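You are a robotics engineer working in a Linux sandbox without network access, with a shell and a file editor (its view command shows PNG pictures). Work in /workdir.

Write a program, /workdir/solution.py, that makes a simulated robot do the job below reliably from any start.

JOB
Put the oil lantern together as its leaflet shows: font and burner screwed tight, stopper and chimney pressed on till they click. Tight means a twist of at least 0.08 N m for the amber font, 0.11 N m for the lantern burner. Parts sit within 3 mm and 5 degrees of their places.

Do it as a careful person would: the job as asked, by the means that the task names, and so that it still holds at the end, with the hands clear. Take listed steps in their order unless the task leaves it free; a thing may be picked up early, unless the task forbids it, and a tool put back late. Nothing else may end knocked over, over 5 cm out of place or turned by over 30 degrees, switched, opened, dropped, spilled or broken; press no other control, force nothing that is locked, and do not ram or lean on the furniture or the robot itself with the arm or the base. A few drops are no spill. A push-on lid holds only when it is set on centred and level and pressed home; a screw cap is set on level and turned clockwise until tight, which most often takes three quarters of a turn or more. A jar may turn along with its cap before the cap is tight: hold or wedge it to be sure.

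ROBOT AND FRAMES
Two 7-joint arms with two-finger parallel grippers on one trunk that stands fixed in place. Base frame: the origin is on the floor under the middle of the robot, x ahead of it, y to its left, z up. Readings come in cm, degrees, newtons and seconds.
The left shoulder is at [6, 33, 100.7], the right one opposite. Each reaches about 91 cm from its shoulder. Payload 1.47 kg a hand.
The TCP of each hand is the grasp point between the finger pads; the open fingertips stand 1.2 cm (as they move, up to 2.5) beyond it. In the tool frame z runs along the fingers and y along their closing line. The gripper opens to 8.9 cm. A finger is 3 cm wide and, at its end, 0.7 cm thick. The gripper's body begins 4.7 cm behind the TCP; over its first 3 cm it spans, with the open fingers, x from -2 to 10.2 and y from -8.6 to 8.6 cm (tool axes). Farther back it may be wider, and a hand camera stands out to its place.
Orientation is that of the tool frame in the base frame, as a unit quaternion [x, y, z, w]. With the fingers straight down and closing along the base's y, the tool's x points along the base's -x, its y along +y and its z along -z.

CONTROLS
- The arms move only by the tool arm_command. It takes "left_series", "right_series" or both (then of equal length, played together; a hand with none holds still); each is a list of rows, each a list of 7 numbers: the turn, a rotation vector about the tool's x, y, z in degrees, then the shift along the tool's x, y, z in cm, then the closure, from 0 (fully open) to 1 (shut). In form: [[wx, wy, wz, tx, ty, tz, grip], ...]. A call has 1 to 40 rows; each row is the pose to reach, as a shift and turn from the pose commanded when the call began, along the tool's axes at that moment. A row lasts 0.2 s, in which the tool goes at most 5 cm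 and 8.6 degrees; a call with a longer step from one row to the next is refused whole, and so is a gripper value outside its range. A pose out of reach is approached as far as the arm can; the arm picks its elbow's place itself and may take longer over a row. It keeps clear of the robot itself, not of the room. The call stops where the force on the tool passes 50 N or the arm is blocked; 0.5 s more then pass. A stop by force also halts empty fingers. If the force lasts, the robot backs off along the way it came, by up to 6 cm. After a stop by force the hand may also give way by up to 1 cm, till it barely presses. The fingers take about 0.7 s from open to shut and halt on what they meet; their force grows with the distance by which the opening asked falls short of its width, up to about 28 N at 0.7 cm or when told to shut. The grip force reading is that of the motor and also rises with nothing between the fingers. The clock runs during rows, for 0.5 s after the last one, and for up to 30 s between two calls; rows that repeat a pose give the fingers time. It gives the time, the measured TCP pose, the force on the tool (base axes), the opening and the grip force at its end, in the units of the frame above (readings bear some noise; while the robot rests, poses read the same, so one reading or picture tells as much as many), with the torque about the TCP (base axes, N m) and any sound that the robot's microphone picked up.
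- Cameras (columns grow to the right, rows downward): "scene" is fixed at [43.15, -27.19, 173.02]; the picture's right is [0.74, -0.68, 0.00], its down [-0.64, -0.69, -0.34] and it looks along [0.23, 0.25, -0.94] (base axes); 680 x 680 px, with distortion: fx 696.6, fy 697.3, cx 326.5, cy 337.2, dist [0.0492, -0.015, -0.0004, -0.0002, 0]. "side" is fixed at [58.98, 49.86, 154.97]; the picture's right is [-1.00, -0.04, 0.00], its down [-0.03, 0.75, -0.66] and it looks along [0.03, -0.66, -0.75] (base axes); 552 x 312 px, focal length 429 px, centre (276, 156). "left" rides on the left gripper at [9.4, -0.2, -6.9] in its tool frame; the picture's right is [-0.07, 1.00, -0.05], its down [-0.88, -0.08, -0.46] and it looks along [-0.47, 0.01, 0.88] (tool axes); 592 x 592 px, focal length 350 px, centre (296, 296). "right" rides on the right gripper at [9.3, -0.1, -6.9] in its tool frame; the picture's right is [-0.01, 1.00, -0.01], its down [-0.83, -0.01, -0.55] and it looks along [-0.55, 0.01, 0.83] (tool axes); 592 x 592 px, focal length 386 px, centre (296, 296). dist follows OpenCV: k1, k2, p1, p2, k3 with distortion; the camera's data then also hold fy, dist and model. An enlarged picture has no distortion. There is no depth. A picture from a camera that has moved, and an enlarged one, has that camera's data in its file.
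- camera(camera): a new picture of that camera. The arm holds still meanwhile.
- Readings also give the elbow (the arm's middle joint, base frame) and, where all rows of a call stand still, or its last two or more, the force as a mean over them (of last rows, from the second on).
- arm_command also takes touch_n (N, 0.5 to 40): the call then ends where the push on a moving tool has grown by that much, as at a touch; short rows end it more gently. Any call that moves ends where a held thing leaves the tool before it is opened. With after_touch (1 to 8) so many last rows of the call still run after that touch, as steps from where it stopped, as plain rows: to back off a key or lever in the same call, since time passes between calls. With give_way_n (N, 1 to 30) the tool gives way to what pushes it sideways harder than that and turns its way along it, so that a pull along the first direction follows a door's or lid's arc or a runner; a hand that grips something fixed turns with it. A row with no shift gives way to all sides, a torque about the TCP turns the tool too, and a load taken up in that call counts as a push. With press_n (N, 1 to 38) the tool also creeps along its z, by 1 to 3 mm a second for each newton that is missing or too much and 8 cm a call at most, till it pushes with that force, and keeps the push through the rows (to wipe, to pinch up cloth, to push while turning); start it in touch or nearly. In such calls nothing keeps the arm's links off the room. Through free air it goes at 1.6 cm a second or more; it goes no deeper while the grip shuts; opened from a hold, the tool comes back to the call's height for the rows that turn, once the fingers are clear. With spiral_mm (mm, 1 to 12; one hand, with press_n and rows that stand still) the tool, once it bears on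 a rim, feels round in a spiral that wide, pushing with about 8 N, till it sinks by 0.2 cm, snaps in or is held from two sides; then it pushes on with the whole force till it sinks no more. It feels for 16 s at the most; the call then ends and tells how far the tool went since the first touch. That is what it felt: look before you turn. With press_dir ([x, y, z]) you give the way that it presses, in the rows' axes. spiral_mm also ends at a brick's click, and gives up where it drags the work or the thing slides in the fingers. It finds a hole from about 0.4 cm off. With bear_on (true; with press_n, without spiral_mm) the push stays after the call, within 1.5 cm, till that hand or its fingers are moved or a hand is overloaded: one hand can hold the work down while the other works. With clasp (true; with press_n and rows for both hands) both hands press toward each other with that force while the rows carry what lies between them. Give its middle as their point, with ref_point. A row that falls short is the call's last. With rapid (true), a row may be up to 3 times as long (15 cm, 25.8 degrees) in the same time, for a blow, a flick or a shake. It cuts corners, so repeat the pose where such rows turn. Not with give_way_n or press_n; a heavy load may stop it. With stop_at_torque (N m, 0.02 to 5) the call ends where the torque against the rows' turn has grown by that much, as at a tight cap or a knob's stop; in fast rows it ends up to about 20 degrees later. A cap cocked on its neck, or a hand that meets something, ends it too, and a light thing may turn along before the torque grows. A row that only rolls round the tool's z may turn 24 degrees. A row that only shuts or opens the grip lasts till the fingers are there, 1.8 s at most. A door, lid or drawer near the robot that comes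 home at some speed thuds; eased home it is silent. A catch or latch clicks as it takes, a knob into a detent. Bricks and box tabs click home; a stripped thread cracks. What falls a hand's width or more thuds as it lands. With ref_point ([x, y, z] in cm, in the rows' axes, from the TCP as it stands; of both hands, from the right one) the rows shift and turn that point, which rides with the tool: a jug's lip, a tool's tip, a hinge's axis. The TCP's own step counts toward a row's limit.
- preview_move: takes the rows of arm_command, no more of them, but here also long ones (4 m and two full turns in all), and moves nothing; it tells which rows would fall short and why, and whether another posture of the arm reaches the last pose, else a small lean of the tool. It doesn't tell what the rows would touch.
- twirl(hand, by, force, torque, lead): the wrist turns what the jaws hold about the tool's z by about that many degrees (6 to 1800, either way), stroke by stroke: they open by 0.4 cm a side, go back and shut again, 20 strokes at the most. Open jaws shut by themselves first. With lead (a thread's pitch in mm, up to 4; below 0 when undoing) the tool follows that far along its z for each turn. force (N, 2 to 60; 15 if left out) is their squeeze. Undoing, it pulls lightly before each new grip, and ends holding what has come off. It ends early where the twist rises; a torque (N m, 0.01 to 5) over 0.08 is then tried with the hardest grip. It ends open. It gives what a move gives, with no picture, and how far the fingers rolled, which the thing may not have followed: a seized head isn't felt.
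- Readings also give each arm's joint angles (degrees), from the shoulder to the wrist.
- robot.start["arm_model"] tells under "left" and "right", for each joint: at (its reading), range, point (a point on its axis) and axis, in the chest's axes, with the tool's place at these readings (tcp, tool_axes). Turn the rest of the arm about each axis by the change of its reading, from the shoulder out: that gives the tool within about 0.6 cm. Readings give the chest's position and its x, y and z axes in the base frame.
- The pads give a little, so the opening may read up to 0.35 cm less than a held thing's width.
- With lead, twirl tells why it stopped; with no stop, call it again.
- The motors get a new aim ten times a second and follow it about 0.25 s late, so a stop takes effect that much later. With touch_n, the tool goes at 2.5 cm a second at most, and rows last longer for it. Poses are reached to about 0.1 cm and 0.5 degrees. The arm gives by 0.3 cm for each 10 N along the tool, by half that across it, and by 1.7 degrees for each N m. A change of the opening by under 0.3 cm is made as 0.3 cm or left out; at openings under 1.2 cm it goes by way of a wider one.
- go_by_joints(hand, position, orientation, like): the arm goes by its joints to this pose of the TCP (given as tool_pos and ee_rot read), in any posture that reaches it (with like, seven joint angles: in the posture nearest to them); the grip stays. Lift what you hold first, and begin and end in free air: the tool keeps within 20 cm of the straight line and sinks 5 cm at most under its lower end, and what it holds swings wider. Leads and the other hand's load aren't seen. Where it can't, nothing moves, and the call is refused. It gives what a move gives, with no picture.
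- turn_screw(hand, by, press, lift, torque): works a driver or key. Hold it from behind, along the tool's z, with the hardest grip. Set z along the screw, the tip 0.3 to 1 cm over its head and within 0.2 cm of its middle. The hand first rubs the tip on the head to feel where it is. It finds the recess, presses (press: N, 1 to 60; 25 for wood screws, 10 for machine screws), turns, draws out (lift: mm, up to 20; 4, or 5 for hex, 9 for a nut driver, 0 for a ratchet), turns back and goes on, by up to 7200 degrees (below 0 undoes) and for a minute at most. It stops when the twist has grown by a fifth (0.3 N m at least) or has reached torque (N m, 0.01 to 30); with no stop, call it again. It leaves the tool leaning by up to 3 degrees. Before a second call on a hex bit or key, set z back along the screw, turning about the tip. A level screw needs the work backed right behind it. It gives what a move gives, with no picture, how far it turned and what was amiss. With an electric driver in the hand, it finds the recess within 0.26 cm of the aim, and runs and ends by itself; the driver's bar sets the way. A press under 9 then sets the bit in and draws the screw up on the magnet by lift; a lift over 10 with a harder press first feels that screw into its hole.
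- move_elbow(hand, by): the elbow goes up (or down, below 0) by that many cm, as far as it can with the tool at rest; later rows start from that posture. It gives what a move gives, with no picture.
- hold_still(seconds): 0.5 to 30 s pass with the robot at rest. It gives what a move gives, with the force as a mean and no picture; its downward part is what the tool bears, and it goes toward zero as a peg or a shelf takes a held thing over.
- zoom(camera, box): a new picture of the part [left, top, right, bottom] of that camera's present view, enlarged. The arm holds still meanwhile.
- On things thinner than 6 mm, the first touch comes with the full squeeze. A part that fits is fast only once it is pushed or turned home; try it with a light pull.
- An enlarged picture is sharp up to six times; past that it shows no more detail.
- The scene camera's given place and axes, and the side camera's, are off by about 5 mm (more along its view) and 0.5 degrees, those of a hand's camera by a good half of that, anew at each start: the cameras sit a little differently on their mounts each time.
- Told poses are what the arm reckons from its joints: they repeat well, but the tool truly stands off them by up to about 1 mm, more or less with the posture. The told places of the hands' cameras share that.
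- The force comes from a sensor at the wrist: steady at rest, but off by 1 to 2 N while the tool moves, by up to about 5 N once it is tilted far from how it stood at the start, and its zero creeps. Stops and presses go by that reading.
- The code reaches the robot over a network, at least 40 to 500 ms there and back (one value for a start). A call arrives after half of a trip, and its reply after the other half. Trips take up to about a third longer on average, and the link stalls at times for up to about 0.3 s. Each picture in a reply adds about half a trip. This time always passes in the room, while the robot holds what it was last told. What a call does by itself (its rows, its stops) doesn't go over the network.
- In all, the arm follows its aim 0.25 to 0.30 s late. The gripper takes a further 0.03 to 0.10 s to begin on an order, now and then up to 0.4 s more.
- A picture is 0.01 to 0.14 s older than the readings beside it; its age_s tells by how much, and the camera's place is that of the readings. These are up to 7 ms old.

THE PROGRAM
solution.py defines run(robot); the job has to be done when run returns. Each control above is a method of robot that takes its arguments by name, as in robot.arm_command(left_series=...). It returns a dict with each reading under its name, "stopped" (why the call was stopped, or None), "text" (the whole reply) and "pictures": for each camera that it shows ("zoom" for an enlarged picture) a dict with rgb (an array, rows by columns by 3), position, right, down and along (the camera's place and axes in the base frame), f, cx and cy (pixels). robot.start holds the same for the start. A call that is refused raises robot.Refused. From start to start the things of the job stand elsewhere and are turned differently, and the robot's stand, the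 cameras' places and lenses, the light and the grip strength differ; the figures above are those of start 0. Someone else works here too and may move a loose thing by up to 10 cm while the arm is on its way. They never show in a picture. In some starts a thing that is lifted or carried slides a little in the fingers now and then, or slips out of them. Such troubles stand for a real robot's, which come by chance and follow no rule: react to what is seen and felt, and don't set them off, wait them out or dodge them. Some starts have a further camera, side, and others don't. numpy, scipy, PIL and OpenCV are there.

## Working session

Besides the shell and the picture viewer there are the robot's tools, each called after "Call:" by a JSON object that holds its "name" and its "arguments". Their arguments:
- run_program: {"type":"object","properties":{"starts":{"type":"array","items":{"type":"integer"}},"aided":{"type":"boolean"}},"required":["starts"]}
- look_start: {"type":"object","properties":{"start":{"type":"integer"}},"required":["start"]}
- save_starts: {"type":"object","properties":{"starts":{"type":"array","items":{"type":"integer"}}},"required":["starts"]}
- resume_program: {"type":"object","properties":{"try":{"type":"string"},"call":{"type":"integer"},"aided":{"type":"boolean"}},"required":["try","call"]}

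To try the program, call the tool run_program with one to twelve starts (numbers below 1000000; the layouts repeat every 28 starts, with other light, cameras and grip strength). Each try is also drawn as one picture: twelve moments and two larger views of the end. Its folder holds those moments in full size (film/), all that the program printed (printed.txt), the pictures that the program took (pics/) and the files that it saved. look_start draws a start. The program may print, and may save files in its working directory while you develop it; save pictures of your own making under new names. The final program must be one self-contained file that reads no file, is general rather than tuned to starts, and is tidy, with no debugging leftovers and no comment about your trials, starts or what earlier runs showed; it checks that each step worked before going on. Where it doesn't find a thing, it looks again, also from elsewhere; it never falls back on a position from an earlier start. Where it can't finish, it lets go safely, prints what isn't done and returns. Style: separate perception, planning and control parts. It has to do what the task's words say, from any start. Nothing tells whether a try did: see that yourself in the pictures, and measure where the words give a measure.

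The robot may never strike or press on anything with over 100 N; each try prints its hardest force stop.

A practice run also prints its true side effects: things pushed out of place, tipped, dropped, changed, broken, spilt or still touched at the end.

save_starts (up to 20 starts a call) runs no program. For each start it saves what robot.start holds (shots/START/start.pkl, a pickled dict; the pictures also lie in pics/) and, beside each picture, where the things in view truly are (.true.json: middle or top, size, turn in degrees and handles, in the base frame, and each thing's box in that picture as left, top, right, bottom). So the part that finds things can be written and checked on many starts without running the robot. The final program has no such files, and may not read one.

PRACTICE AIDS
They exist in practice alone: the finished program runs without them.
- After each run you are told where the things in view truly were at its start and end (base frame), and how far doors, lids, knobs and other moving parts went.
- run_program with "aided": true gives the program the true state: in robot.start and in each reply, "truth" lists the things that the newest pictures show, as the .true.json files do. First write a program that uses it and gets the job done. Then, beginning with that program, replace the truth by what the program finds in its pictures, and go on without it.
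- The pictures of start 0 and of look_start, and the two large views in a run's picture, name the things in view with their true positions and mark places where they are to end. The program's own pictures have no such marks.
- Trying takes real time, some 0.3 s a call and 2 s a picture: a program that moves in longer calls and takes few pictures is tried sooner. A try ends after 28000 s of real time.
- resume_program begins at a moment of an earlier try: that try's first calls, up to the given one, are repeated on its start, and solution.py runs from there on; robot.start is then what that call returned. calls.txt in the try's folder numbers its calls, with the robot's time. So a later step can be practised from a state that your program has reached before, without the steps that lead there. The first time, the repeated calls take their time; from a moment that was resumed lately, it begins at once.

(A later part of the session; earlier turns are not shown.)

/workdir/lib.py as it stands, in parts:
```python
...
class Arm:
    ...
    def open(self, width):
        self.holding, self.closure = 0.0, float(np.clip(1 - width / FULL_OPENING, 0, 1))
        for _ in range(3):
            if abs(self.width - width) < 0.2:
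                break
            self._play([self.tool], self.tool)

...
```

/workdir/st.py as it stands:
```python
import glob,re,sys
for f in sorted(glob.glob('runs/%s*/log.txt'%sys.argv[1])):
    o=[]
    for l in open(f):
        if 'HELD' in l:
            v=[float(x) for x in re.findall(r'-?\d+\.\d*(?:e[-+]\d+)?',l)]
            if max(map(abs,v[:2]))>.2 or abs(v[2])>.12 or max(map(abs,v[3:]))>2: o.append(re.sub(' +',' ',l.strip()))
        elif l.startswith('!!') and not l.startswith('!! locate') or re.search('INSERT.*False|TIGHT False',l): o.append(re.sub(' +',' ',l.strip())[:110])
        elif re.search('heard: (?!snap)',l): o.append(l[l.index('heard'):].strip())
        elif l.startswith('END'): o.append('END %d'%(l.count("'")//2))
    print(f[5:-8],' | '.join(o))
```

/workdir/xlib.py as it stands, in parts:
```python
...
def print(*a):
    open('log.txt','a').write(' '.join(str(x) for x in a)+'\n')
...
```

View /workdir/runs/032_start118/film.png

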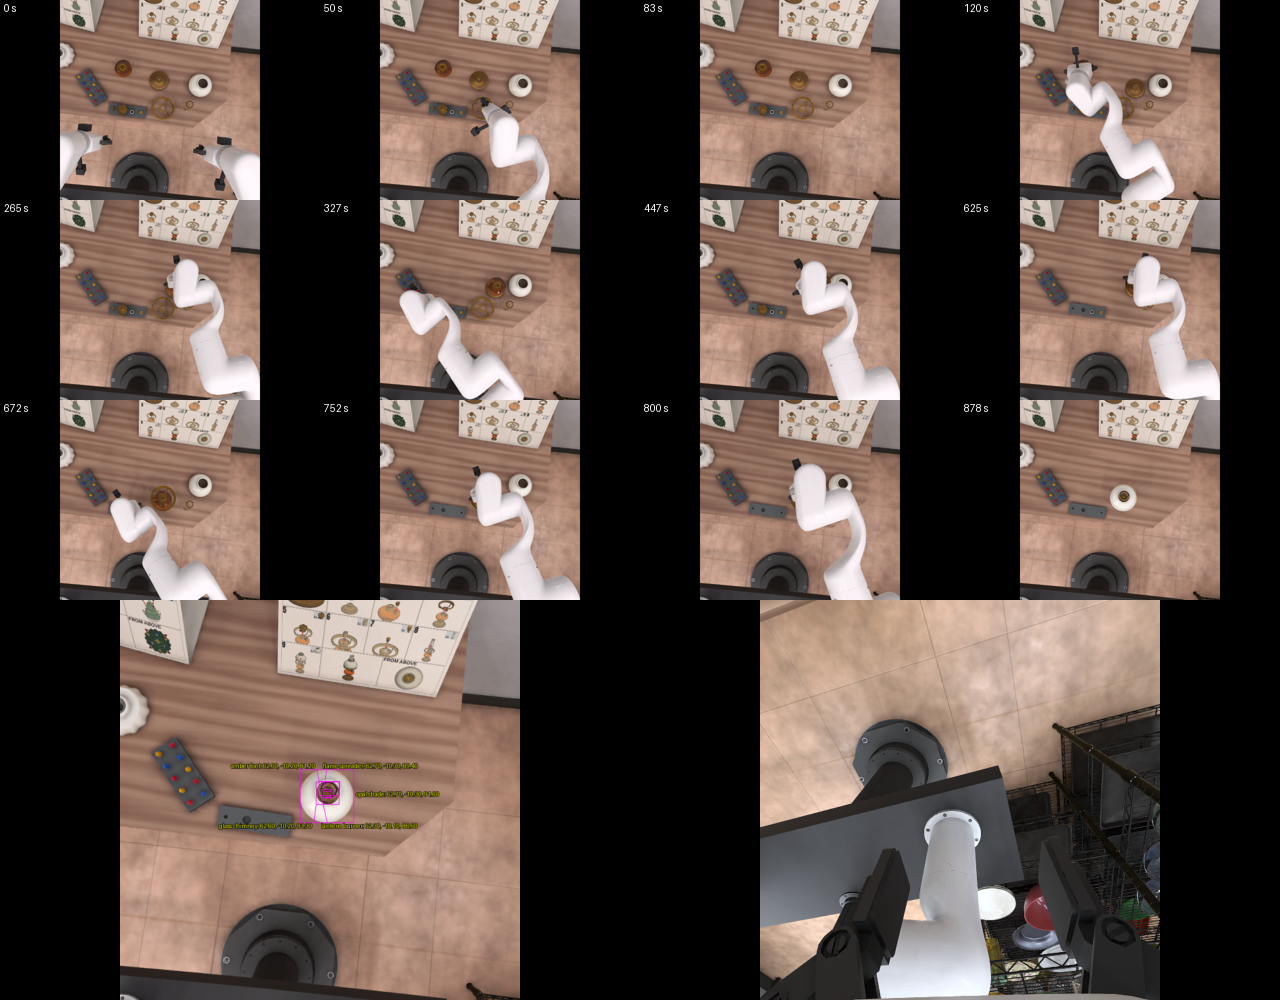

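```bash
cd /workdir && sed -n 75,200p src/c_edges.py; cat src/d_search.py
```

```text
            ideal = np.array([[self.f, 0, self.centre[0]], [0, self.f, self.centre[1]], [0, 0, 1]])
            lens = ideal + np.diag([0, picture.get("fy", self.f) - self.f, 0])
            self.rgb = cv2.undistort(self.rgb, lens, np.array(picture["dist"], float), None, ideal)
        self.tones = np.sqrt(self.rgb.astype(np.float32) * 255 + 500)
        self.smooth = cv2.GaussianBlur(self.tones, (0, 0), 1.0)


def sample(image, uv, border=cv2.BORDER_REPLICATE):
    uv = uv.astype(np.float32)
    return cv2.remap(image, uv[..., 0], uv[..., 1], cv2.INTER_LINEAR, borderMode=border)


def edge_field(image, half):
    """Edge direction at each pixel as (cos, sin) of twice its angle; faint edges count less."""
    gx = cv2.Scharr(image, cv2.CV_32F, 1, 0) / 32
    gy = cv2.Scharr(image, cv2.CV_32F, 0, 1) / 32
    xx, yy, xy = (gx * gx).sum(2), (gy * gy).sum(2), (gx * gy).sum(2)
    return np.dstack([xx - yy, 2 * xy]) / (xx + yy + half ** 2)[..., None]


def doubled(normals):
    """Edge directions in the form that edge_field gives."""
    x, y = normals.T
    return np.stack([x * x - y * y, 2 * x * y], -1)


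def nearest_edges(view, uv, normals, reach):
    """Offset in pixels and weight of the likeliest edge along each normal."""
    steps = np.arange(-np.ceil(reach) - 2, np.ceil(reach) + 2.5)
    sideways = np.stack([normals[:, 1], -normals[:, 0]], -1)[:, None]
    line = uv[:, None] + steps[None, :, None] * normals[:, None]
    lanes = [sample(view.smooth, line + k * sideways) for k in (-2, 0, 2)]
    profile = sum(lanes) / 3
    across = np.linalg.norm(profile[:, 2:] - profile[:, :-2], axis=2) / 2
    along = np.linalg.norm(lanes[2] - lanes[0], axis=2)[:, 2:-2] / 4
    before, here, after = across[:, :-2], across[:, 1:-1], across[:, 2:]
    peak = (here >= before) & (here > after) & (along < 0.5 * here)
    offsets = steps[2:-2] + np.clip(0.5 * (after - before) / (2 * here - before - after + 1e-6), -0.5, 0.5)
    merit = peak * here / (here + 6.0) * np.exp(-1.5 * (offsets / reach) ** 2)
    rows, best = np.arange(len(uv)), merit.argmax(1)
    strength = here[rows, best] * (merit[rows, best] > 0)
    return offsets[rows, best], strength ** 2 / (strength ** 2 + 2.0 ** 2)


def likely_poses(view, shape, guesses, span, others, count=4):
    """The guesses, shifted level by up to span, whose edges agree best with the picture."""
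    step = max(0.045, span / 26)
    middle = guesses[len(guesses) // 2].out(shape.rims[:, 1].mean() * UP)
    blur = max(1.0, 0.5 * step * view.pixels_per_cm(middle))
    directions = edge_field(cv2.GaussianBlur(view.tones, (0, 0), blur), 3.0 / blur)
    ticks = np.arange(-round(span / step), round(span / step) + 1) * step
    shifts = np.stack(np.meshgrid(ticks, ticks, 0.0), -1).reshape(-1, 3)
    found = []
    for guess in guesses:
        points, tangents = view.visible_edges(shape, guess, others)
        if len(points) < FEWEST_EDGES:
            continue
        keep = slice(None, None, max(1, len(points) // 160))
        points, tangents = guess.out(points[keep]), tangents[keep] @ guess.R.T
        wanted = doubled(view.outline(points, tangents)[1])
        seen = sample(directions, view.project(points[None] + shifts[:, None]), cv2.BORDER_CONSTANT)
        score = (seen * wanted).sum((1, 2)) / (len(points) + FEWEST_EDGES)
        grid = score.reshape(len(ticks), -1)
        peaks = np.flatnonzero(grid >= cv2.dilate(grid, np.ones((5, 5))))
        found += [(score[k], guess.shifted(shifts[k])) for k in peaks[np.argsort(-score[peaks])][:count]]
    found.sort(key=lambda item: -item[0])
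    return [pose for score, pose in found[:count] if score > 0.7 * found[0][0]]


def refine_pose(views, shape, start, rise, lean, others, reaches=FINE):
    """Lays a part's edges on the pictures; returns its pose and the share of its edges that they confirm.

    rise and lean are the spreads allowed in height and tilt, reaches tell how far off edges are sought.
    """
    edges = [(view, *view.visible_edges(shape, start, others)) for view in views]
    if min(len(points) for _, points, _ in edges) < FEWEST_EDGES:
        return start, 0.0
    pivot = start.out(edges[0][1][:, 2].mean() * UP)
    x, sigma = np.zeros(5), np.array([0.5, 0.5, rise, lean, lean])

    def placed(x):
        return start.turned(rotation(start.R[:, :2] @ x[3:]), pivot).shifted(x[:3])
    for reach in reaches:
        pose, matrix, vector, shares = placed(x), np.diag(sigma ** -2.0), -x / sigma ** 2, []
        for view, points, tangents in edges:
            uv, normals = view.outline(pose.out(points), tangents @ pose.R.T)
            density = view.pixels_per_cm(pivot)
            width = max(reach * density, 2.0)
            offset, weight = nearest_edges(view, uv, normals, width)
            shares.append(float(np.mean(weight * (abs(offset) < max(1.0, 0.022 * density)))))
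            slope = np.stack([((view.project(placed(x + d).out(points)) - uv) * normals).sum(1) / d.sum()
                              for d in np.diag(sigma * 1e-2)], 1)
            weight = weight / (1 + (2.5 * offset / width) ** 2) / (2.0 + 0.04 * density) ** 2
            matrix += slope.T @ (slope * weight[:, None])
            vector += slope.T @ (weight * offset)
        x = x + np.linalg.solve(matrix, vector)
    return placed(x), min(shares)


def best_of(fits, default=None):
    return max(fits, key=lambda fit: fit[1], default=(default, 0.0))


def fit_pose(view, shape, guesses, span, rise=0.07, lean=0.01, others=()):
    """The pose of a part near one of the guesses, and the share of its edges that the picture confirms."""
    starts = likely_poses(view, shape, guesses, span, others)
    return best_of([refine_pose([view], shape, start, rise, lean, others) for start in starts], guesses[0])


# Colours as (red against white, green against red, blue against red).
BRASS, AMBER, OPAL, FELT = (0.42, 0.75, 0.32), (0.41, 0.6, 0.4), (0.85, 1.0, 0.96), (0.75, 0.98, 0.91)

# How the parts look from afar: circles as (radius, height, 1 if lighter inside, -1 if darker,
# else 0) and bands as (inner radius, outer radius, height, colour).
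LOOKS = {
    "ring": ([(5.6, 3.2, 0), (4.7, 2.85, 0), (1.92, 0.3, 0), (1.29, 0.3, 0)], [(4.9, 5.4, 3.2, BRASS)]),
    "shade": ([(5.9, 2.4, 1), (2.33, 8.4, -1)], [(3.8, 5.3, 4.5, OPAL)]),
    "font": ([(4.35, 3.5, -1)], [(2.4, 3.2, 4.8, AMBER), (3.2, 4.0, 4.3, AMBER), (0, 1.5, 6.8, BRASS)]),
    "foot": ([(4.9, 0.4, 0), (4.9, 0.4, -1), (1.75, 3.85, 0)], [(2.2, 4.5, 1.3, BRASS), (0, 2.0, 3.8, BRASS)]),
    "chimney": ([(1.72, 13.0, -1), (1.24, 13.0, 1)], []),
    "burner": ([(2.37, 3.4, 0)], [(0, 2.1, 3.3, BRASS)]),
    "wick": ([(0.93, 2.3, 1), (0.6, 2.3, -1)], [(0.65, 0.9, 2.3, FELT)]),
    "spreader": ([(0.81, 2.45, 0)], [(0, 0.55, 2.5, BRASS)]),
    "stopper": ([(0.7, 1.2, 0)], [(0, 0.45, 1.5, BRASS)]),
}


class Overview:
    """A picture laid over a rectangle of the table, in which parts are sought."""

    def __init__(self, view, low, high, cell, white):
        self.view, self.cell, self.white = view, cell, white
        x, y = np.meshgrid(np.arange(low[0], high[0], cell), np.arange(low[1], high[1], cell))
        self.grid = np.dstack([x, y, np.zeros_like(x)])

    def _layer(self, image, height):
        return sample(image, self.view.project(self.grid + height * UP))

    def _offsets(self, radius):
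        ticks = np.arange(-int(radius / self.cell) - 3, int(radius / self.cell) + 4) * self.cell
        x, y = np.meshgrid(ticks, ticks)
        return np.hypot(x, y), np.arctan2(y, x)

    def roundness(self, radius, height, lighter):
        """For each place, the share of a circle round it that lies on an edge."""
        layer = cv2.GaussianBlur(self._layer(self.view.tones, height), (0, 0), 0.8)
        r, angle = self._offsets(radius)
        weight = np.exp(-(1.4 * (r - radius) / self.cell) ** 2)

        def agreement(vectors, turns):
            return sum(cv2.filter2D(vectors[..., k], -1, weight * wave(turns * angle) / weight.sum())
                       for k, wave in enumerate((np.cos, np.sin)))
        share = agreement(edge_field(layer, 7.0), 2)
        if lighter:
            slope = np.dstack(np.gradient(layer.mean(2))[::-1])
            share = np.minimum(share, -lighter * agreement(slope / np.hypot(flat(slope), 4.0)[..., None], 1))
        return share

    def off_colour(self, inner, outer, height, colour):
        """For each place, how unlike that colour a band round it is, from 0 to 1."""
        r, _ = self._offsets(outer)
        weight = (r >= inner) & (r <= outer)
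        band = cv2.filter2D(self._layer(self.view.rgb, height) / self.white, -1, weight / weight.sum()) + 0.01
        error = (np.log(band[..., 0] / colour[0]) / 0.5) ** 2
        error += (((band[..., 1:] / band[..., :1] - colour[1:]) / (0.15, 0.3)) ** 2).sum(2)
        return error / (1 + error)

    def candidates(self, name, scale, level, count):
        """The likeliest places of a part that stands at that level, each with its score."""
        circles, bands = LOOKS[name]
        score = np.mean([self.roundness(r * scale, level + z * scale, lighter) for r, z, lighter in circles], axis=0)
        for inner, outer, z, colour in bands:
            score -= self.off_colour(inner * scale, outer * scale, level + z * scale, colour) / len(bands)
        score[~self.view.shows(self.grid + level * UP)] = -9
        span = int(1.5 * circles[0][0] / self.cell) | 1
        peaks = np.argwhere((score >= cv2.dilate(score, np.ones((span, span)))) & (score > -9))
        peaks = sorted(map(tuple, peaks), key=lambda peak: -score[peak])[:count]
        return [(self.grid[peak] + level * UP, float(score[peak])) for peak in peaks]

    def places(self, bench, name, unsure):
        """Where a part may stand, the likeliest first; only the unsure parts leave their places free."""
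        unsure = [*unsure, *bench.along_with(name)]
        taken = [(bench.shapes[other], pose) for other, pose in bench.poses.items() if other not in unsure]
        found = [(place, score) for level in bench.levels(name)
                 for place, score in self.candidates(name, bench.scale, level, 12)
                 if level == bench.ground(name, place)
                 and all(flat(place - pose.p) > shape.radius for shape, pose in taken)]
        return [place for place, _ in sorted(found, key=lambda one: -one[1])]


def ways_up(spacing):
    """Rotations that point a part's axis every way."""
    return [rotation(azimuth * UP) @ rotation([0, lean, 0]) for lean in range(0, 181, spacing)
            for azimuth in np.linspace(0, 360, int(1 + 360 / spacing * np.sin(np.radians(lean))), endpoint=False)]


class Sieve:
    """A picture in which a part is sought that may lie any way up, about as far off as middle."""
    SIZE = 32

    def __init__(self, view, shape, middle, blanked=()):
        self.view, self.shape, self.middle = view, shape, middle
        self.shrink = self.SIZE / shape.extent / view.pixels_per_cm(middle)
        blank = np.zeros(view.rgb.shape[:2], np.uint8)
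        for other, pose in blanked:
            skin = view.project(pose.out(other.skin())).astype(np.int32).reshape(len(other.section), -1, 2)
            for k in range(skin.shape[1]):
                cv2.fillConvexPoly(blank, cv2.convexHull(np.vstack([skin[:, k - 1], skin[:, k]])), 1)
        directions = edge_field(view.smooth, 1.0) * (1 - cv2.dilate(blank, np.ones((7, 7))))[..., None]
        directions = cv2.resize(directions, None, fx=self.shrink, fy=self.shrink, interpolation=cv2.INTER_AREA)
        self.directions = cv2.GaussianBlur(directions, (0, 0), 0.8) - cv2.GaussianBlur(directions, (0, 0), self.SIZE)

    def scores(self, R):
        """For each cell, how well the part agrees with the picture if its middle lies there and it is turned by R."""
        view, half, pose = self.view, 3 * self.SIZE // 2, Pose(self.middle - R @ self.shape.middle, R)
        points, tangents = self.shape.edges(pose.into(view.pose.p))
        seen = view.unhidden(pose.out(points), [(self.shape, pose)])
        uv, normals = view.outline(pose.out(points[seen]), tangents[seen] @ R.T)
        cells = np.round((uv - view.project(self.middle)) * self.shrink).astype(int).clip(-half, half) + half
        template = np.zeros((2 * half + 1, 2 * half + 1, 2), np.float32)
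        template[cells[:, 1], cells[:, 0]] = doubled(normals)
        template /= flat(template).sum() + self.SIZE
        return sum(cv2.filter2D(self.directions[..., k], -1, template[..., k], borderType=cv2.BORDER_CONSTANT)
                   for k in (0, 1))

    def ray(self, column, row):
        return self.view.ray((np.array([column, row]) + 0.5) / self.shrink - 0.5)

    def best(self, R):
        _, score, _, cell = cv2.minMaxLoc(self.scores(R))
        return score, self.ray(*cell)

    def places(self):
        """Where the part's middle may be, the likeliest first."""
        score = functools.reduce(np.maximum, map(self.scores, ways_up(15)))
        peaks = np.argwhere((score >= cv2.dilate(score, np.ones((2 * self.SIZE + 1,) * 2))) & (score > 0.05))
        rays = [self.ray(column, row) for row, column in peaks[np.argsort(-score[tuple(peaks.T)])]]
        return [self.view.pose.p + ray * (self.middle - self.view.pose.p)[2] / ray[2] for ray in rays]


def crossing(eyes, rays, near):
    """Where rays from the eyes meet, or a single one passes near a point, and by how much they miss."""
    planes = [np.eye(3) - np.outer(ray, ray) for ray in rays] + [0.01 * np.eye(3)]
    offsets = [plane @ point for plane, point in zip(planes, [*eyes, near])]
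    point, miss = np.linalg.lstsq(np.vstack(planes), np.hstack(offsets), rcond=None)[:2]
    return point, np.sqrt(miss[0])


def any_pose(views, shape, near, others):
    """The pose of a part that lies any way up with its middle near a point, and the share of its edges that show."""
    def settled(guess):
        rough, _ = refine_pose(views, shape, guess, 0.7, 12.0, others, shape.extent * np.linspace(0.1, 0.04, 4))
        return refine_pose(views, shape, rough, 0.7, 8.0, others)
    sieves, guesses = [Sieve(view, shape, near) for view in views], []
    for R in ways_up(10):
        scores, rays = zip(*(sieve.best(R) for sieve in sieves))
        middle, miss = crossing([view.pose.p for view in views], rays, near)
        guesses.append((Pose(middle - R @ shape.middle, R), np.mean(scores) / (1 + (5 * miss / shape.extent) ** 2)))
    pose, share = best_of(settled(guess) for guess, _ in sorted(guesses, key=lambda guess: -guess[1])[:12])
    nudged = [pose.turned(rotation(4 * pose.R @ heading(a)), pose.out(shape.middle)) for a in range(0, 360, 45)]
    return best_of([(pose, share), *(refine_pose(views, shape, start, 0.7, 3.0, others) for start in nudged)])
```

```bash
cd /workdir && cat > lint.py <<'EOF'
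import ast,re,collections
s=open('lib.py').read(); t=ast.parse(s)
for i,l in enumerate(s.split('\n'),1):
    if len(l)>120 or l!=l.rstrip(): print('long',i,len(l),l.strip()[:60])
uses=collections.Counter()
for n in ast.walk(t):
    if isinstance(n,ast.Name) and isinstance(n.ctx,ast.Load): uses[n.id]+=1
    if isinstance(n,ast.Attribute) and isinstance(n.ctx,ast.Load): uses[n.attr]+=1
for n in ast.walk(t):
    if isinstance(n,(ast.FunctionDef,ast.ClassDef)) and not uses[n.name] and not n.name.startswith('__'): print('unused def',n.name)
    if isinstance(n,ast.Name) and isinstance(n.ctx,ast.Store) and not uses[n.id] and n.id!='_': print('unused name',n.id,n.lineno)
    if isinstance(n,ast.Attribute) and isinstance(n.ctx,ast.Store) and not uses[n.attr]: print('unused attr',n.attr,n.lineno)
    if isinstance(n,(ast.Import,ast.ImportFrom)):
        for a in n.names:
            if not uses[a.asname or a.name]: print('unused import',a.name)
    if isinstance(n,ast.FunctionDef):
        loc={m.id for m in ast.walk(n) if isinstance(m,ast.Name) and isinstance(m.ctx,ast.Load)}
        for a in n.args.args:
            if a.arg not in loc and a.arg!='self': print('unused arg',n.name,a.arg)
        for m in ast.walk(n):
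            if isinstance(m,ast.Name) and isinstance(m.ctx,ast.Store) and m.id not in loc and m.id!='_': print('unused local',n.name,m.id)
EOF
python3 lint.py
```

```text
(no output)
```

Call:
{"name": "run_program", "arguments": {"starts": [124,125,126,127,128,129,130,131,132,133,134,135], "aided": true}}

```text
start 124: the program ran to its end; ended at 878 s after 417 calls; force stops 0; side effects: none; picture: runs/033_start124/film.png
truly, at the start (base frame, cm): lantern foot middle [73.1, -24.3, 76.4], turned -94.0 degrees; shade ring middle [56.9, -18.7, 76.0], turned -112.0 degrees; round wick middle [61.5, -6.0, 76.3], turned 126.0 degrees; flame spreader middle [62.5, -10.1, 75.8], turned 124.0 degrees; opal shade middle [72.4, 3.7, 78.3], turned -100.0 degrees; amber font middle [68.3, -39.4, 77.6], turned 164.0 degrees; filler stopper middle [57.2, 2.9, 75.4], turned -14.0 degrees; lantern burner middle [58.8, -2.0, 77.2], turned -68.0 degrees; glass chimney middle [53.9, -32.6, 80.5], turned -153.0 degrees; blue peg light middle [60.5, 27.8, 76.3], turned -137.0 degrees; yellow peg light middle [58.3, 30.3, 76.3], turned -137.0 degrees; red peg light middle [62.8, 25.3, 76.3], turned -137.0 degrees; yellow peg light middle [65.1, 22.8, 76.3], turned -137.0 degrees; red peg light middle [67.3, 20.4, 76.3], turned -137.0 degrees; burner holder middle [59.8, -3.6, 74.7], turned -68.0 degrees; peg holder middle [64.2, 26.6, 74.9], turned -47.0 degrees
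truly, at the end (base frame, cm): lantern foot middle [66.5, -24.8, 76.4], turned -118.0 degrees; shade ring middle [66.5, -24.8, 86.3], turned -154.0 degrees; round wick middle [66.5, -24.8, 87.9], turned 120.0 degrees; flame spreader middle [66.5, -24.8, 89.3], turned 108.0 degrees; opal shade middle [66.5, -24.8, 91.4], turned -121.0 degrees; amber font middle [66.5, -24.8, 81.4], turned -28.0 degrees; filler stopper middle [69.1, -26.2, 83.8], turned -81.0 degrees; lantern burner middle [66.8, -25.1, 86.6], turned 40.0 degrees; glass chimney middle [66.5, -24.8, 93.1], turned -149.0 degrees

start 125: the program ran to its end; ended at 841 s after 393 calls; force stops 0; side effects: none; picture: runs/033_start125/film.png
truly, at the start (base frame, cm): lantern foot middle [72.1, -2.0, 77.2], turned -78.0 degrees; shade ring middle [59.7, -10.6, 76.8], turned -89.0 degrees; round wick middle [55.5, 5.8, 77.1], turned -169.0 degrees; flame spreader middle [55.8, 2.6, 76.6], turned 130.0 degrees; opal shade middle [68.5, -25.2, 79.0], turned -51.0 degrees; amber font middle [72.6, 15.2, 78.4], turned 125.0 degrees; filler stopper middle [59.6, 16.1, 76.2], turned -126.0 degrees; lantern burner middle [57.9, 11.3, 77.9], turned -106.0 degrees; glass chimney middle [55.3, -20.5, 81.3], turned 165.0 degrees; burner holder middle [57.7, 9.3, 75.5], turned -106.0 degrees; red peg light middle [55.2, 27.8, 77.1], turned 157.0 degrees; blue peg light middle [58.6, 26.4, 77.1], turned 157.0 degrees; yellow peg light middle [56.5, 30.9, 77.1], turned 157.0 degrees; red peg light middle [59.9, 29.4, 77.1], turned 157.0 degrees; red peg light middle [57.8, 33.9, 77.1], turned 157.0 degrees; yellow peg light middle [61.2, 32.5, 77.1], turned 157.0 degrees
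truly, at the end (base frame, cm): lantern foot middle [61.9, -8.8, 77.2], turned -115.0 degrees; shade ring middle [61.9, -8.8, 87.1], turned -139.0 degrees; round wick middle [61.9, -8.8, 88.7], turned 159.0 degrees; flame spreader middle [61.9, -8.8, 90.1], turned 99.0 degrees; opal shade middle [62.0, -8.7, 92.2], turned -38.0 degrees; amber font middle [61.9, -8.8, 82.2], turned -14.0 degrees; filler stopper middle [64.8, -9.5, 84.6], turned -170.0 degrees; lantern burner middle [62.1, -9.1, 87.4], turned 35.0 degrees; glass chimney middle [61.9, -8.8, 93.9], turned -176.0 degrees; yellow peg light middle [56.5, 30.9, 77.1], turned 157.0 degrees; red peg light middle [55.2, 27.8, 77.1], turned 157.0 degrees; red peg light middle [57.8, 33.9, 77.1], turned 157.0 degrees; blue peg light middle [59.1, 36.9, 77.1], turned 157.0 degrees; top star middle [55.9, 58.9, 78.1], turned -63.0 degrees; yellow peg light middle [60.3, 40.0, 77.1], turned 157.0 degrees

start 126: the program ran to its end; ended at 840 s after 413 calls; force stops 0; side effects: none; picture: runs/033_start126/film.png
truly, at the start (base frame, cm): lantern foot middle [70.4, -6.0, 77.2], turned -87.0 degrees; shade ring middle [55.0, -5.4, 76.7], turned -84.0 degrees; round wick middle [58.1, 9.7, 77.1], turned 62.0 degrees; flame spreader middle [56.2, 6.4, 76.5], turned -144.0 degrees; opal shade middle [77.3, -22.2, 79.0], turned -35.0 degrees; amber font middle [71.9, 11.8, 78.4], turned 156.0 degrees; filler stopper middle [61.3, 19.8, 76.1], turned -124.0 degrees; lantern burner middle [59.1, 14.7, 77.9], turned -77.0 degrees; glass chimney middle [61.5, -16.2, 81.3], turned 165.0 degrees; red peg light middle [51.5, 25.9, 77.2], turned 172.0 degrees; blue peg light middle [55.6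, 25.4, 77.2], turned 172.0 degrees; yellow peg light middle [52.0, 29.6, 77.2], turned 172.0 degrees; burner holder middle [58.7, 13.1, 75.4], turned -111.0 degrees; red peg light middle [56.1, 29.0, 77.2], turned 172.0 degrees; red peg light middle [52.5, 33.2, 77.2], turned 172.0 degrees; yellow peg light middle [56.6, 32.7, 77.2], turned 172.0 degrees
truly, at the end (base frame, cm): lantern foot middle [53.3, -6.3, 77.2], turned -125.0 degrees; shade ring middle [53.3, -6.3, 87.3], turned -69.0 degrees; round wick middle [53.3, -6.3, 88.9], turned 52.0 degrees; flame spreader middle [53.3, -6.3, 90.3], turned -155.0 degrees; opal shade middle [53.4, -6.2, 92.5], turned -16.0 degrees; amber font middle [53.3, -6.3, 82.2], turned -39.0 degrees; filler stopper middle [55.7, -8.2, 84.7], turned 167.0 degrees; lantern burner middle [53.7, -6.4, 87.6], turned 76.0 degrees; glass chimney middle [53.3, -6.3, 94.2], turned 174.0 degrees; blue peg light middle [53.0, 36.9, 77.2], turned 172.0 degrees; yellow peg light middle [53.5, 40.5, 77.2], turned 172.0 degrees; red peg light middle [52.5, 33.2, 77.2], turned 172.0 degrees; yellow peg light middle [52.0, 29.6, 77.2], turned 172.0 degrees; red peg light middle [51.5, 25.9, 77.2], turned 172.0 degrees; blue peg light middle [57.0, 36.3, 77.2], turned 172.0 degrees; red peg light middle [57.5, 40.0, 77.2], turned 172.0 degrees

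start 127: the program ran to its end; ended at 808 s after 397 calls; force stops 0; side effects: none; picture: runs/033_start127/film.png
truly, at the start (base frame, cm): lantern foot middle [70.9, -12.2, 77.1], turned -74.0 degrees; shade ring middle [56.9, -18.0, 76.6], turned -91.0 degrees; round wick middle [61.0, -0.5, 77.0], turned 144.0 degrees; flame spreader middle [61.0, -5.0, 76.4], turned 1.0 degrees; opal shade middle [69.8, -30.1, 78.9], turned -115.0 degrees; amber font middle [74.8, -0.1, 78.3], turned -175.0 degrees; filler stopper middle [58.3, 9.1, 76.0], turned -52.0 degrees; lantern burner middle [58.9, 3.7, 77.8], turned -52.0 degrees; glass chimney middle [54.0, -28.6, 81.2], turned 176.0 degrees; red peg light middle [59.7, 20.1, 76.9], turned 148.0 degrees; burner holder middle [59.6, 2.0, 75.3], turned -79.0 degrees; blue peg light middle [63.0, 18.1, 76.9], turned 148.0 degrees; yellow peg light middle [61.5, 23.0, 76.9], turned 148.0 degrees; red peg light middle [64.8, 21.0, 76.9], turned 148.0 degrees; red peg light middle [63.3, 26.0, 76.9], turned 148.0 degrees; yellow peg light middle [66.6, 24.0, 76.9], turned 148.0 degrees
truly, at the end (base frame, cm): lantern foot middle [60.9, -17.7, 77.1], turned -88.0 degrees; shade ring middle [60.9, -17.7, 87.1], turned -93.0 degrees; round wick middle [60.9, -17.8, 88.7], turned 134.0 degrees; flame spreader middle [60.9, -17.7, 90.1], turned -9.0 degrees; opal shade middle [60.9, -17.7, 92.3], turned -96.0 degrees; amber font middle [60.9, -17.7, 82.1], turned -62.0 degrees; filler stopper middle [62.3, -20.4, 84.6], turned -145.0 degrees; lantern burner middle [61.2, -17.9, 87.4], turned 66.0 degrees; glass chimney middle [60.9, -17.7, 94.0], turned -175.0 degrees

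start 128: the program ran to its end; ended at 750 s after 383 calls; force stops 0; side effects: none; picture: runs/033_start128/film.png
truly, at the start (base frame, cm): lantern foot middle [74.1, -18.2, 77.0], turned -141.0 degrees; shade ring middle [56.9, -15.7, 76.6], turned -97.0 degrees; round wick middle [60.9, 0.5, 76.9], turned -155.0 degrees; flame spreader middle [61.8, -3.1, 76.4], turned -146.0 degrees; opal shade middle [67.4, -35.2, 78.8], turned -66.0 degrees; amber font middle [78.9, 2.6, 78.2], turned 174.0 degrees; filler stopper middle [58.3, 10.4, 76.0], turned 29.0 degrees; lantern burner middle [59.2, 5.4, 77.7], turned -75.0 degrees; glass chimney middle [56.1, -35.6, 81.1], turned 173.0 degrees; top star middle [61.1, 50.5, 78.2], turned -105.0 degrees; bulb holder middle [61.9, 53.4, 75.5], turned -105.0 degrees; burner holder middle [60.1, 3.7, 75.3], turned -75.0 degrees; yellow peg light middle [67.2, 31.2, 77.0], turned 167.0 degrees
truly, at the end (base frame, cm): lantern foot middle [65.5, -20.0, 77.0], turned -108.0 degrees; shade ring middle [65.5, -20.0, 86.8], turned -54.0 degrees; round wick middle [65.5, -20.0, 88.4], turned 162.0 degrees; flame spreader middle [65.6, -20.0, 89.8], turned -160.0 degrees; opal shade middle [65.6, -20.0, 91.9], turned -50.0 degrees; amber font middle [65.5, -20.0, 81.9], turned -23.0 degrees; lantern burner middle [65.9, -20.1, 87.1], turned 74.0 degrees; glass chimney middle [65.5, -20.0, 93.5], turned -172.0 degrees

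start 129: the program ran to its end; ended at 800 s after 379 calls; force stops 0; side effects: none; picture: runs/033_start129/film.png
truly, at the start (base frame, cm): lantern foot middle [73.5, -17.9, 76.3], turned -116.0 degrees; shade ring middle [57.6, -17.2, 75.9], turned -113.0 degrees; round wick middle [56.5, -5.3, 76.2], turned 116.0 degrees; flame spreader middle [53.7, -7.2, 75.7], turned -88.0 degrees; opal shade middle [78.1, 1.3, 78.1], turned -121.0 degrees; amber font middle [72.5, -32.9, 77.5], turned 124.0 degrees; filler stopper middle [62.7, 3.5, 75.3], turned -109.0 degrees; lantern burner middle [59.1, -0.2, 77.0], turned -140.0 degrees; glass chimney middle [54.7, -29.8, 80.4], turned -154.0 degrees; burner holder middle [58.2, -1.8, 74.6], turned -130.0 degrees; yellow peg light middle [60.0, 24.2, 76.3], turned -144.0 degrees; blue peg light middle [62.1, 21.4, 76.3], turned -144.0 degrees; red peg light middle [64.1, 18.5, 76.3], turned -144.0 degrees; yellow peg light middle [66.2, 15.6, 76.3], turned -144.0 degrees; red peg light middle [68.2, 12.8, 76.3], turned -144.0 degrees; red peg light middle [63.2, 26.5, 76.3], turned -144.0 degrees
truly, at the end (base frame, cm): lantern foot middle [65.5, -19.5, 76.3], turned -131.0 degrees; shade ring middle [65.5, -19.6, 86.2], turned -120.0 degrees; round wick middle [65.5, -19.6, 87.7], turned 101.0 degrees; flame spreader middle [65.5, -19.5, 89.1], turned -102.0 degrees; opal shade middle [65.4, -19.6, 91.2], turned -134.0 degrees; amber font middle [65.5, -19.5, 81.3], turned 27.0 degrees; filler stopper middle [68.1, -18.2, 83.7], turned -123.0 degrees; lantern burner middle [65.9, -19.6, 86.4], turned 74.0 degrees; glass chimney middle [65.5, -19.5, 92.9], turned -137.0 degrees

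start 130: the program ran to its end; ended at 866 s after 385 calls; force stops 0; side effects: none; picture: runs/033_start130/film.png
truly, at the start (base frame, cm): lantern foot middle [75.1, -16.8, 76.7], turned -76.0 degrees; shade ring middle [59.9, -13.9, 76.3], turned -69.0 degrees; round wick middle [55.4, 2.5, 76.6], turned 59.0 degrees; flame spreader middle [56.8, -0.1, 76.1], turned -65.0 degrees; opal shade middle [73.1, -33.8, 78.5], turned -124.0 degrees; amber font middle [70.2, 10.2, 77.9], turned 135.0 degrees; filler stopper middle [59.1, 13.6, 75.7], turned 21.0 degrees; lantern burner middle [57.9, 8.7, 77.4], turned -91.0 degrees; glass chimney middle [56.1, -25.4, 80.8], turned -171.0 degrees; burner holder middle [58.0, 6.8, 75.0], turned -100.0 degrees; red peg light middle [59.4, 19.9, 76.7], turned -172.0 degrees; yellow peg light middle [58.9, 23.4, 76.7], turned -172.0 degrees; blue peg light middle [63.3, 20.4, 76.7], turned -172.0 degrees; red peg light middle [58.4, 26.8, 76.7], turned -172.0 degrees; red peg light middle [62.8, 23.9, 76.7], turned -172.0 degrees; blue peg light middle [57.9, 30.3, 76.7], turned -172.0 degrees
truly, at the end (base frame, cm): lantern foot middle [65.4, -16.3, 76.7], turned -93.0 degrees; shade ring middle [65.4, -16.3, 86.5], turned -147.0 degrees; round wick middle [65.5, -16.3, 88.1], turned -15.0 degrees; flame spreader middle [65.4, -16.3, 89.5], turned -78.0 degrees; opal shade middle [65.3, -16.3, 91.5], turned -110.0 degrees; amber font middle [65.4, -16.3, 81.6], turned -21.0 degrees; filler stopper middle [68.1, -17.3, 84.0], turned -29.0 degrees; lantern burner middle [65.8, -16.3, 86.8], turned 92.0 degrees; glass chimney middle [65.4, -16.3, 93.2], turned -164.0 degrees; yellow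 peg light middle [57.4, 33.8, 76.7], turned -172.0 degrees; blue peg light middle [57.9, 30.3, 76.7], turned -172.0 degrees

start 131: the program ran to its end; ended at 849 s after 402 calls; force stops 0; side effects: none; picture: runs/033_start131/film.png
truly, at the start (base frame, cm): lantern foot middle [75.9, -15.7, 75.5], turned -116.0 degrees; shade ring middle [61.6, -11.8, 75.1], turned -102.0 degrees; round wick middle [63.3, 5.6, 75.4], turned -100.0 degrees; flame spreader middle [64.8, 2.9, 74.9], turned -88.0 degrees; opal shade middle [68.6, -31.5, 77.5], turned -90.0 degrees; amber font middle [75.3, 3.1, 76.8], turned 177.0 degrees; filler stopper middle [55.1, 14.1, 74.5], turned 32.0 degrees; lantern burner middle [58.4, 9.7, 76.3], turned -49.0 degrees; glass chimney middle [56.6, -25.9, 79.9], turned 175.0 degrees; burner holder middle [60.0, 8.5, 73.7], turned -49.0 degrees; red peg light middle [62.5, 17.7, 75.3], turned -174.0 degrees; yellow peg light middle [62.1, 21.0, 75.3], turned -174.0 degrees; blue peg light middle [66.2, 18.1, 75.3], turned -174.0 degrees; red peg light middle [61.8, 24.4, 75.3], turned -174.0 degrees; red peg light middle [65.9, 21.4, 75.3], turned -174.0 degrees; blue peg light middle [61.5, 27.7, 75.3], turned -174.0 degrees
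truly, at the end (base frame, cm): lantern foot middle [64.4, -15.2, 75.5], turned -178.0 degrees; shade ring middle [64.4, -15.2, 86.0], turned -99.0 degrees; round wick middle [64.4, -15.2, 87.6], turned -178.0 degrees; flame spreader middle [64.4, -15.2, 89.1], turned -105.0 degrees; opal shade middle [64.3, -15.2, 91.3], turned -68.0 degrees; amber font middle [64.4, -15.2, 80.8], turned 51.0 degrees; filler stopper middle [66.3, -12.7, 83.4], turned 4.0 degrees; lantern burner middle [64.1, -14.9, 86.3], turned -131.0 degrees; glass chimney middle [64.4, -15.2, 93.1], turned 177.0 degrees

start 132: the program ran to its end; ended at 927 s after 406 calls; force stops 0; side effects: none; picture: runs/033_start132/film.png
truly, at the start (base frame, cm): lantern foot middle [76.1, -18.3, 76.3], turned -105.0 degrees; shade ring middle [58.1, -16.5, 75.9], turned -71.0 degrees; round wick middle [61.8, -1.0, 76.2], turned 113.0 degrees; flame spreader middle [60.7, -3.8, 75.6], turned -131.0 degrees; opal shade middle [69.2, -35.7, 78.2], turned -86.0 degrees; amber font middle [70.8, -2.4, 77.5], turned 173.0 degrees; filler stopper middle [61.2, 10.6, 75.3], turned 27.0 degrees; lantern burner middle [60.7, 5.3, 77.0], turned -92.0 degrees; glass chimney middle [58.4, -30.2, 80.5], turned 171.0 degrees; top star middle [61.9, 57.3, 77.2], turned -95.0 degrees; bulb holder middle [62.1, 60.1, 74.7], turned -95.0 degrees; yellow peg light middle [56.7, 32.2, 76.3], turned -174.0 degrees; red peg light middle [60.8, 32.6, 76.3], turned -174.0 degrees; blue peg light middle [57.1, 28.6, 76.3], turned -174.0 degrees; blue peg light middle [61.1, 29.0, 76.3], turned -174.0 degrees; red peg light middle [57.5, 25.0, 76.3], turned -174.0 degrees
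truly, at the end (base frame, cm): lantern foot middle [65.3, -19.1, 76.3], turned -2.0 degrees; shade ring middle [65.3, -19.1, 86.4], turned -43.0 degrees; round wick middle [65.3, -19.1, 88.0], turned 75.0 degrees; flame spreader middle [65.3, -19.1, 89.4], turned -149.0 degrees; opal shade middle [65.3, -19.2, 91.6], turned -69.0 degrees; amber font middle [65.3, -19.1, 81.4], turned -35.0 degrees; filler stopper middle [67.8, -20.9, 83.9], turned -39.0 degrees; lantern burner middle [65.0, -19.4, 86.7], turned -57.0 degrees; glass chimney middle [65.3, -19.1, 93.3], turned -178.0 degrees; yellow peg light middle [56.7, 32.2, 76.3], turned -174.0 degrees

start 133: the program ran to its end; ended at 959 s after 436 calls; force stops 0; side effects: none; picture: runs/033_start133/film.png
truly, at the start (base frame, cm): lantern foot middle [71.7, -15.8, 76.3], turned -138.0 degrees; shade ring middle [56.5, -24.1, 75.9], turned -111.0 degrees; round wick middle [57.2, -3.8, 76.2], turned -127.0 degrees; flame spreader middle [55.6, -7.6, 75.6], turned 93.0 degrees; opal shade middle [69.6, -30.3, 78.1], turned -83.0 degrees; amber font middle [75.0, 0.9, 77.5], turned 146.0 degrees; filler stopper middle [58.8, 6.3, 75.3], turned -180.0 degrees; lantern burner middle [57.2, 1.4, 77.0], turned -125.0 degrees; glass chimney middle [60.1, -33.7, 80.4], turned 156.0 degrees; burner holder middle [57.2, -0.6, 74.5], turned -103.0 degrees; red peg light middle [61.4, 16.9, 76.3], turned 156.0 degrees; blue peg light middle [65.1, 15.3, 76.3], turned 156.0 degrees; yellow peg light middle [62.8, 20.2, 76.3], turned 156.0 degrees; red peg light middle [66.5, 18.6, 76.3], turned 156.0 degrees; red peg light middle [64.3, 23.5, 76.3], turned 156.0 degrees; yellow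 peg light middle [68.0, 21.9, 76.3], turned 156.0 degrees
truly, at the end (base frame, cm): lantern foot middle [64.6, -16.1, 76.3], turned 145.0 degrees; shade ring middle [64.6, -16.1, 86.3], turned -104.0 degrees; round wick middle [64.6, -16.1, 87.9], turned -142.0 degrees; flame spreader middle [64.6, -16.2, 89.3], turned 98.0 degrees; opal shade middle [64.6, -16.1, 91.5], turned -68.0 degrees; amber font middle [64.6, -16.1, 81.3], turned 44.0 degrees; filler stopper middle [66.8, -14.0, 83.8], turned 175.0 degrees; lantern burner middle [64.8, -15.8, 86.6], turned 158.0 degrees; glass chimney middle [64.6, -16.1, 93.2], turned 172.0 degrees

start 134: the program ran to its end; ended at 971 s after 430 calls; force stops 0; side effects: none; picture: runs/033_start134/film.png
truly, at the start (base frame, cm): lantern foot middle [73.0, -7.7, 75.4], turned -93.0 degrees; shade ring middle [57.9, -10.1, 75.0], turned -50.0 degrees; round wick middle [54.2, 5.8, 75.3], turned -121.0 degrees; flame spreader middle [57.2, 2.7, 74.7], turned -136.0 degrees; opal shade middle [71.9, -30.8, 77.3], turned -61.0 degrees; amber font middle [71.7, 11.5, 76.7], turned -173.0 degrees; filler stopper middle [53.0, 16.8, 74.4], turned -9.0 degrees; lantern burner middle [54.1, 11.5, 76.2], turned -73.0 degrees; glass chimney middle [53.7, -20.1, 79.7], turned -169.0 degrees; burner holder middle [55.1, 9.8, 73.6], turned -73.0 degrees; yellow peg light middle [59.3, 25.1, 75.3], turned -143.0 degrees; red peg light middle [57.1, 28.0, 75.3], turned -143.0 degrees; red peg light middle [61.4, 22.2, 75.3], turned -143.0 degrees; blue peg light middle [55.0, 30.9, 75.3], turned -143.0 degrees; yellow peg light middle [52.8, 33.7, 75.3], turned -143.0 degrees; peg holder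 middle [58.7, 29.2, 73.9], turned -53.0 degrees
truly, at the end (base frame, cm): lantern foot middle [63.0, -10.8, 75.4], turned 41.0 degrees; shade ring middle [62.9, -10.8, 85.7], turned -21.0 degrees; round wick middle [63.0, -10.8, 87.4], turned -134.0 degrees; flame spreader middle [63.0, -10.8, 88.8], turned -149.0 degrees; opal shade middle [63.0, -10.8, 91.0], turned -39.0 degrees; amber font middle [63.0, -10.8, 80.6], turned -18.0 degrees; filler stopper middle [65.9, -11.8, 83.1], turned -67.0 degrees; lantern burner middle [62.6, -11.0, 86.0], turned -59.0 degrees; glass chimney middle [63.0, -10.8, 92.8], turned -163.0 degrees; yellow peg light middle [52.8, 33.7, 75.3], turned -143.0 degrees; red peg light middle [56.1, 36.1, 75.3], turned -143.0 degrees; blue peg light middle [55.0, 30.9, 75.3], turned -143.0 degrees

start 135: the program ran to its end; ended at 843 s after 396 calls; force stops 0; side effects: none; picture: runs/033_start135/film.png
truly, at the start (base frame, cm): lantern foot middle [73.6, -16.3, 75.9], turned -91.0 degrees; shade ring middle [55.1, -18.2, 75.4], turned -100.0 degrees; round wick middle [59.0, 1.6, 75.8], turned 113.0 degrees; flame spreader middle [59.1, -3.5, 75.2], turned -107.0 degrees; opal shade middle [73.0, -33.7, 77.8], turned -66.0 degrees; amber font middle [71.8, 2.2, 77.1], turned 156.0 degrees; filler stopper middle [55.3, 10.9, 74.8], turned 167.0 degrees; lantern burner middle [56.3, 5.5, 76.6], turned -75.0 degrees; glass chimney middle [58.1, -31.4, 80.2], turned -168.0 degrees; burner holder middle [57.2, 3.7, 74.0], turned -75.0 degrees; blue peg light middle [59.8, 21.5, 75.5], turned 118.0 degrees; red peg light middle [58.1, 24.7, 75.5], turned 118.0 degrees; red peg light middle [62.6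, 23.0, 75.5], turned 118.0 degrees; yellow peg light middle [60.9, 26.1, 75.5], turned 118.0 degrees; yellow peg light middle [65.4, 24.4, 75.5], turned 118.0 degrees; red peg light middle [63.8, 27.6, 75.5], turned 118.0 degrees
truly, at the end (base frame, cm): lantern foot middle [65.2, -18.3, 75.9], turned -93.0 degrees; shade ring middle [65.2, -18.2, 86.4], turned -147.0 degrees; round wick middle [65.2, -18.3, 88.0], turned 98.0 degrees; flame spreader middle [65.3, -18.3, 89.5], turned -122.0 degrees; opal shade middle [65.2, -18.1, 91.7], turned -56.0 degrees; amber font middle [65.2, -18.3, 81.1], turned -21.0 degrees; filler stopper middle [68.1, -19.4, 83.7], turned 116.0 degrees; lantern burner middle [65.5, -18.5, 86.6], turned 51.0 degrees; glass chimney middle [65.2, -18.3, 93.5], turned -152.0 degrees
```

```bash
cd /workdir && python3 st.py 033 | cut -c1-420; cat runs/033_*/printed.txt | head
```

```text
033_start124 END 8
033_start125 !! set_on Slipped a part slipped out of the fingers | END 8
033_start126 !! set_on Slipped a part slipped out of the fingers | END 8
033_start127 INSERT font False left [-0.04 0.07 0.5 ] F [-0.47 -0.27 -0.26] | HELD font [-0.09 0.04 0.55] [-0.1 0.37 -0.03] | HELD chimney [-0.08 -0.02 1.04] [ 0.03 -0.17 -0. ] | END 8
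033_start128 END 8
033_start129 END 8
033_start130 !! move_lantern Slipped a part slipped out of the fingers | END 8
033_start131 END 8
033_start132 END 8
033_start133 INSERT burner False left [ 0. -0.01 0.52] F [-0.04 -0.33 -0.78] | HELD burner [-0.02 -0.02 0.43] [ 0.16 0.42 -0. ] | END 8
033_start134 END 8
033_start135 END 8
```

```bash
cd /workdir && ./build final && python3 lint.py; wc solution.py; grep -nE "#" solution.py | grep -v -- "-----" | cut -c1-130; grep -nE "truth|open\(['\"]|pickle|print\(" solution.py
```

```text
  2077  11728 102050 solution.py
124:# Models of the kit and the hand
259:    width: float            # between the pads
260:    tips: tuple             # heights on it down to which the fingers may go, the best first
261:    room: float = 0.8       # by how much each finger opens beyond that
262:    across: tuple = (0.0,)  # where across the pads it may lie
263:    aside: float = 0.0      # how far from its axis it is held
264:    rest: float = 0.0       # how far over the table the holder keeps it
265:    host: str = ""          # what it goes on
266:    seat: float = 0.0       # its height on the host when it is home
267:    entry: float = 0.0      # how far above that it first meets the host
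268:    short: float = 0.0      # how far above that it stops when merely set on
269:    torque: float = 0.0     # the twist in N m to screw it to
271:    waists: tuple = ()      # heights on it at which it may be held when it has fallen over
272:    lying: float = 90.0     # how it leans when it lies on its side
273:    steady: float = 0.0     # the lean from which it safely rocks upright
494:# Perception
675:# Colours as (red against white, green against red, blue against red).
678:# How the parts look from afar: circles as (radius, height, 1 if lighter inside, -1 if darker,
679:# else 0) and bands as (inner radius, outer radius, height, colour).
1042:# Planning
1045:# Before these parts the lantern is moved if need be: how far from the shoulder it should
1046:# stand at most, and the gaps wished between it and loose parts.
1423:# Control
1634:# The job
1648:        self.taken = {}     # where the parts in the hand stood
1649:        self.origin = None  # the tool's pose when it took them
1650:        self.load = None    # points on them, in the tool frame
1653:    # Moving about
1703:    # Finding things
1801:    # Handling parts
2022:    # The whole
2067:            print(f"Not done: {trouble}. Still to be fitted: {', '.join(self.to_do)}.")
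2069:            print("Not done: a part that had clicked home was heard to come loose.")
```

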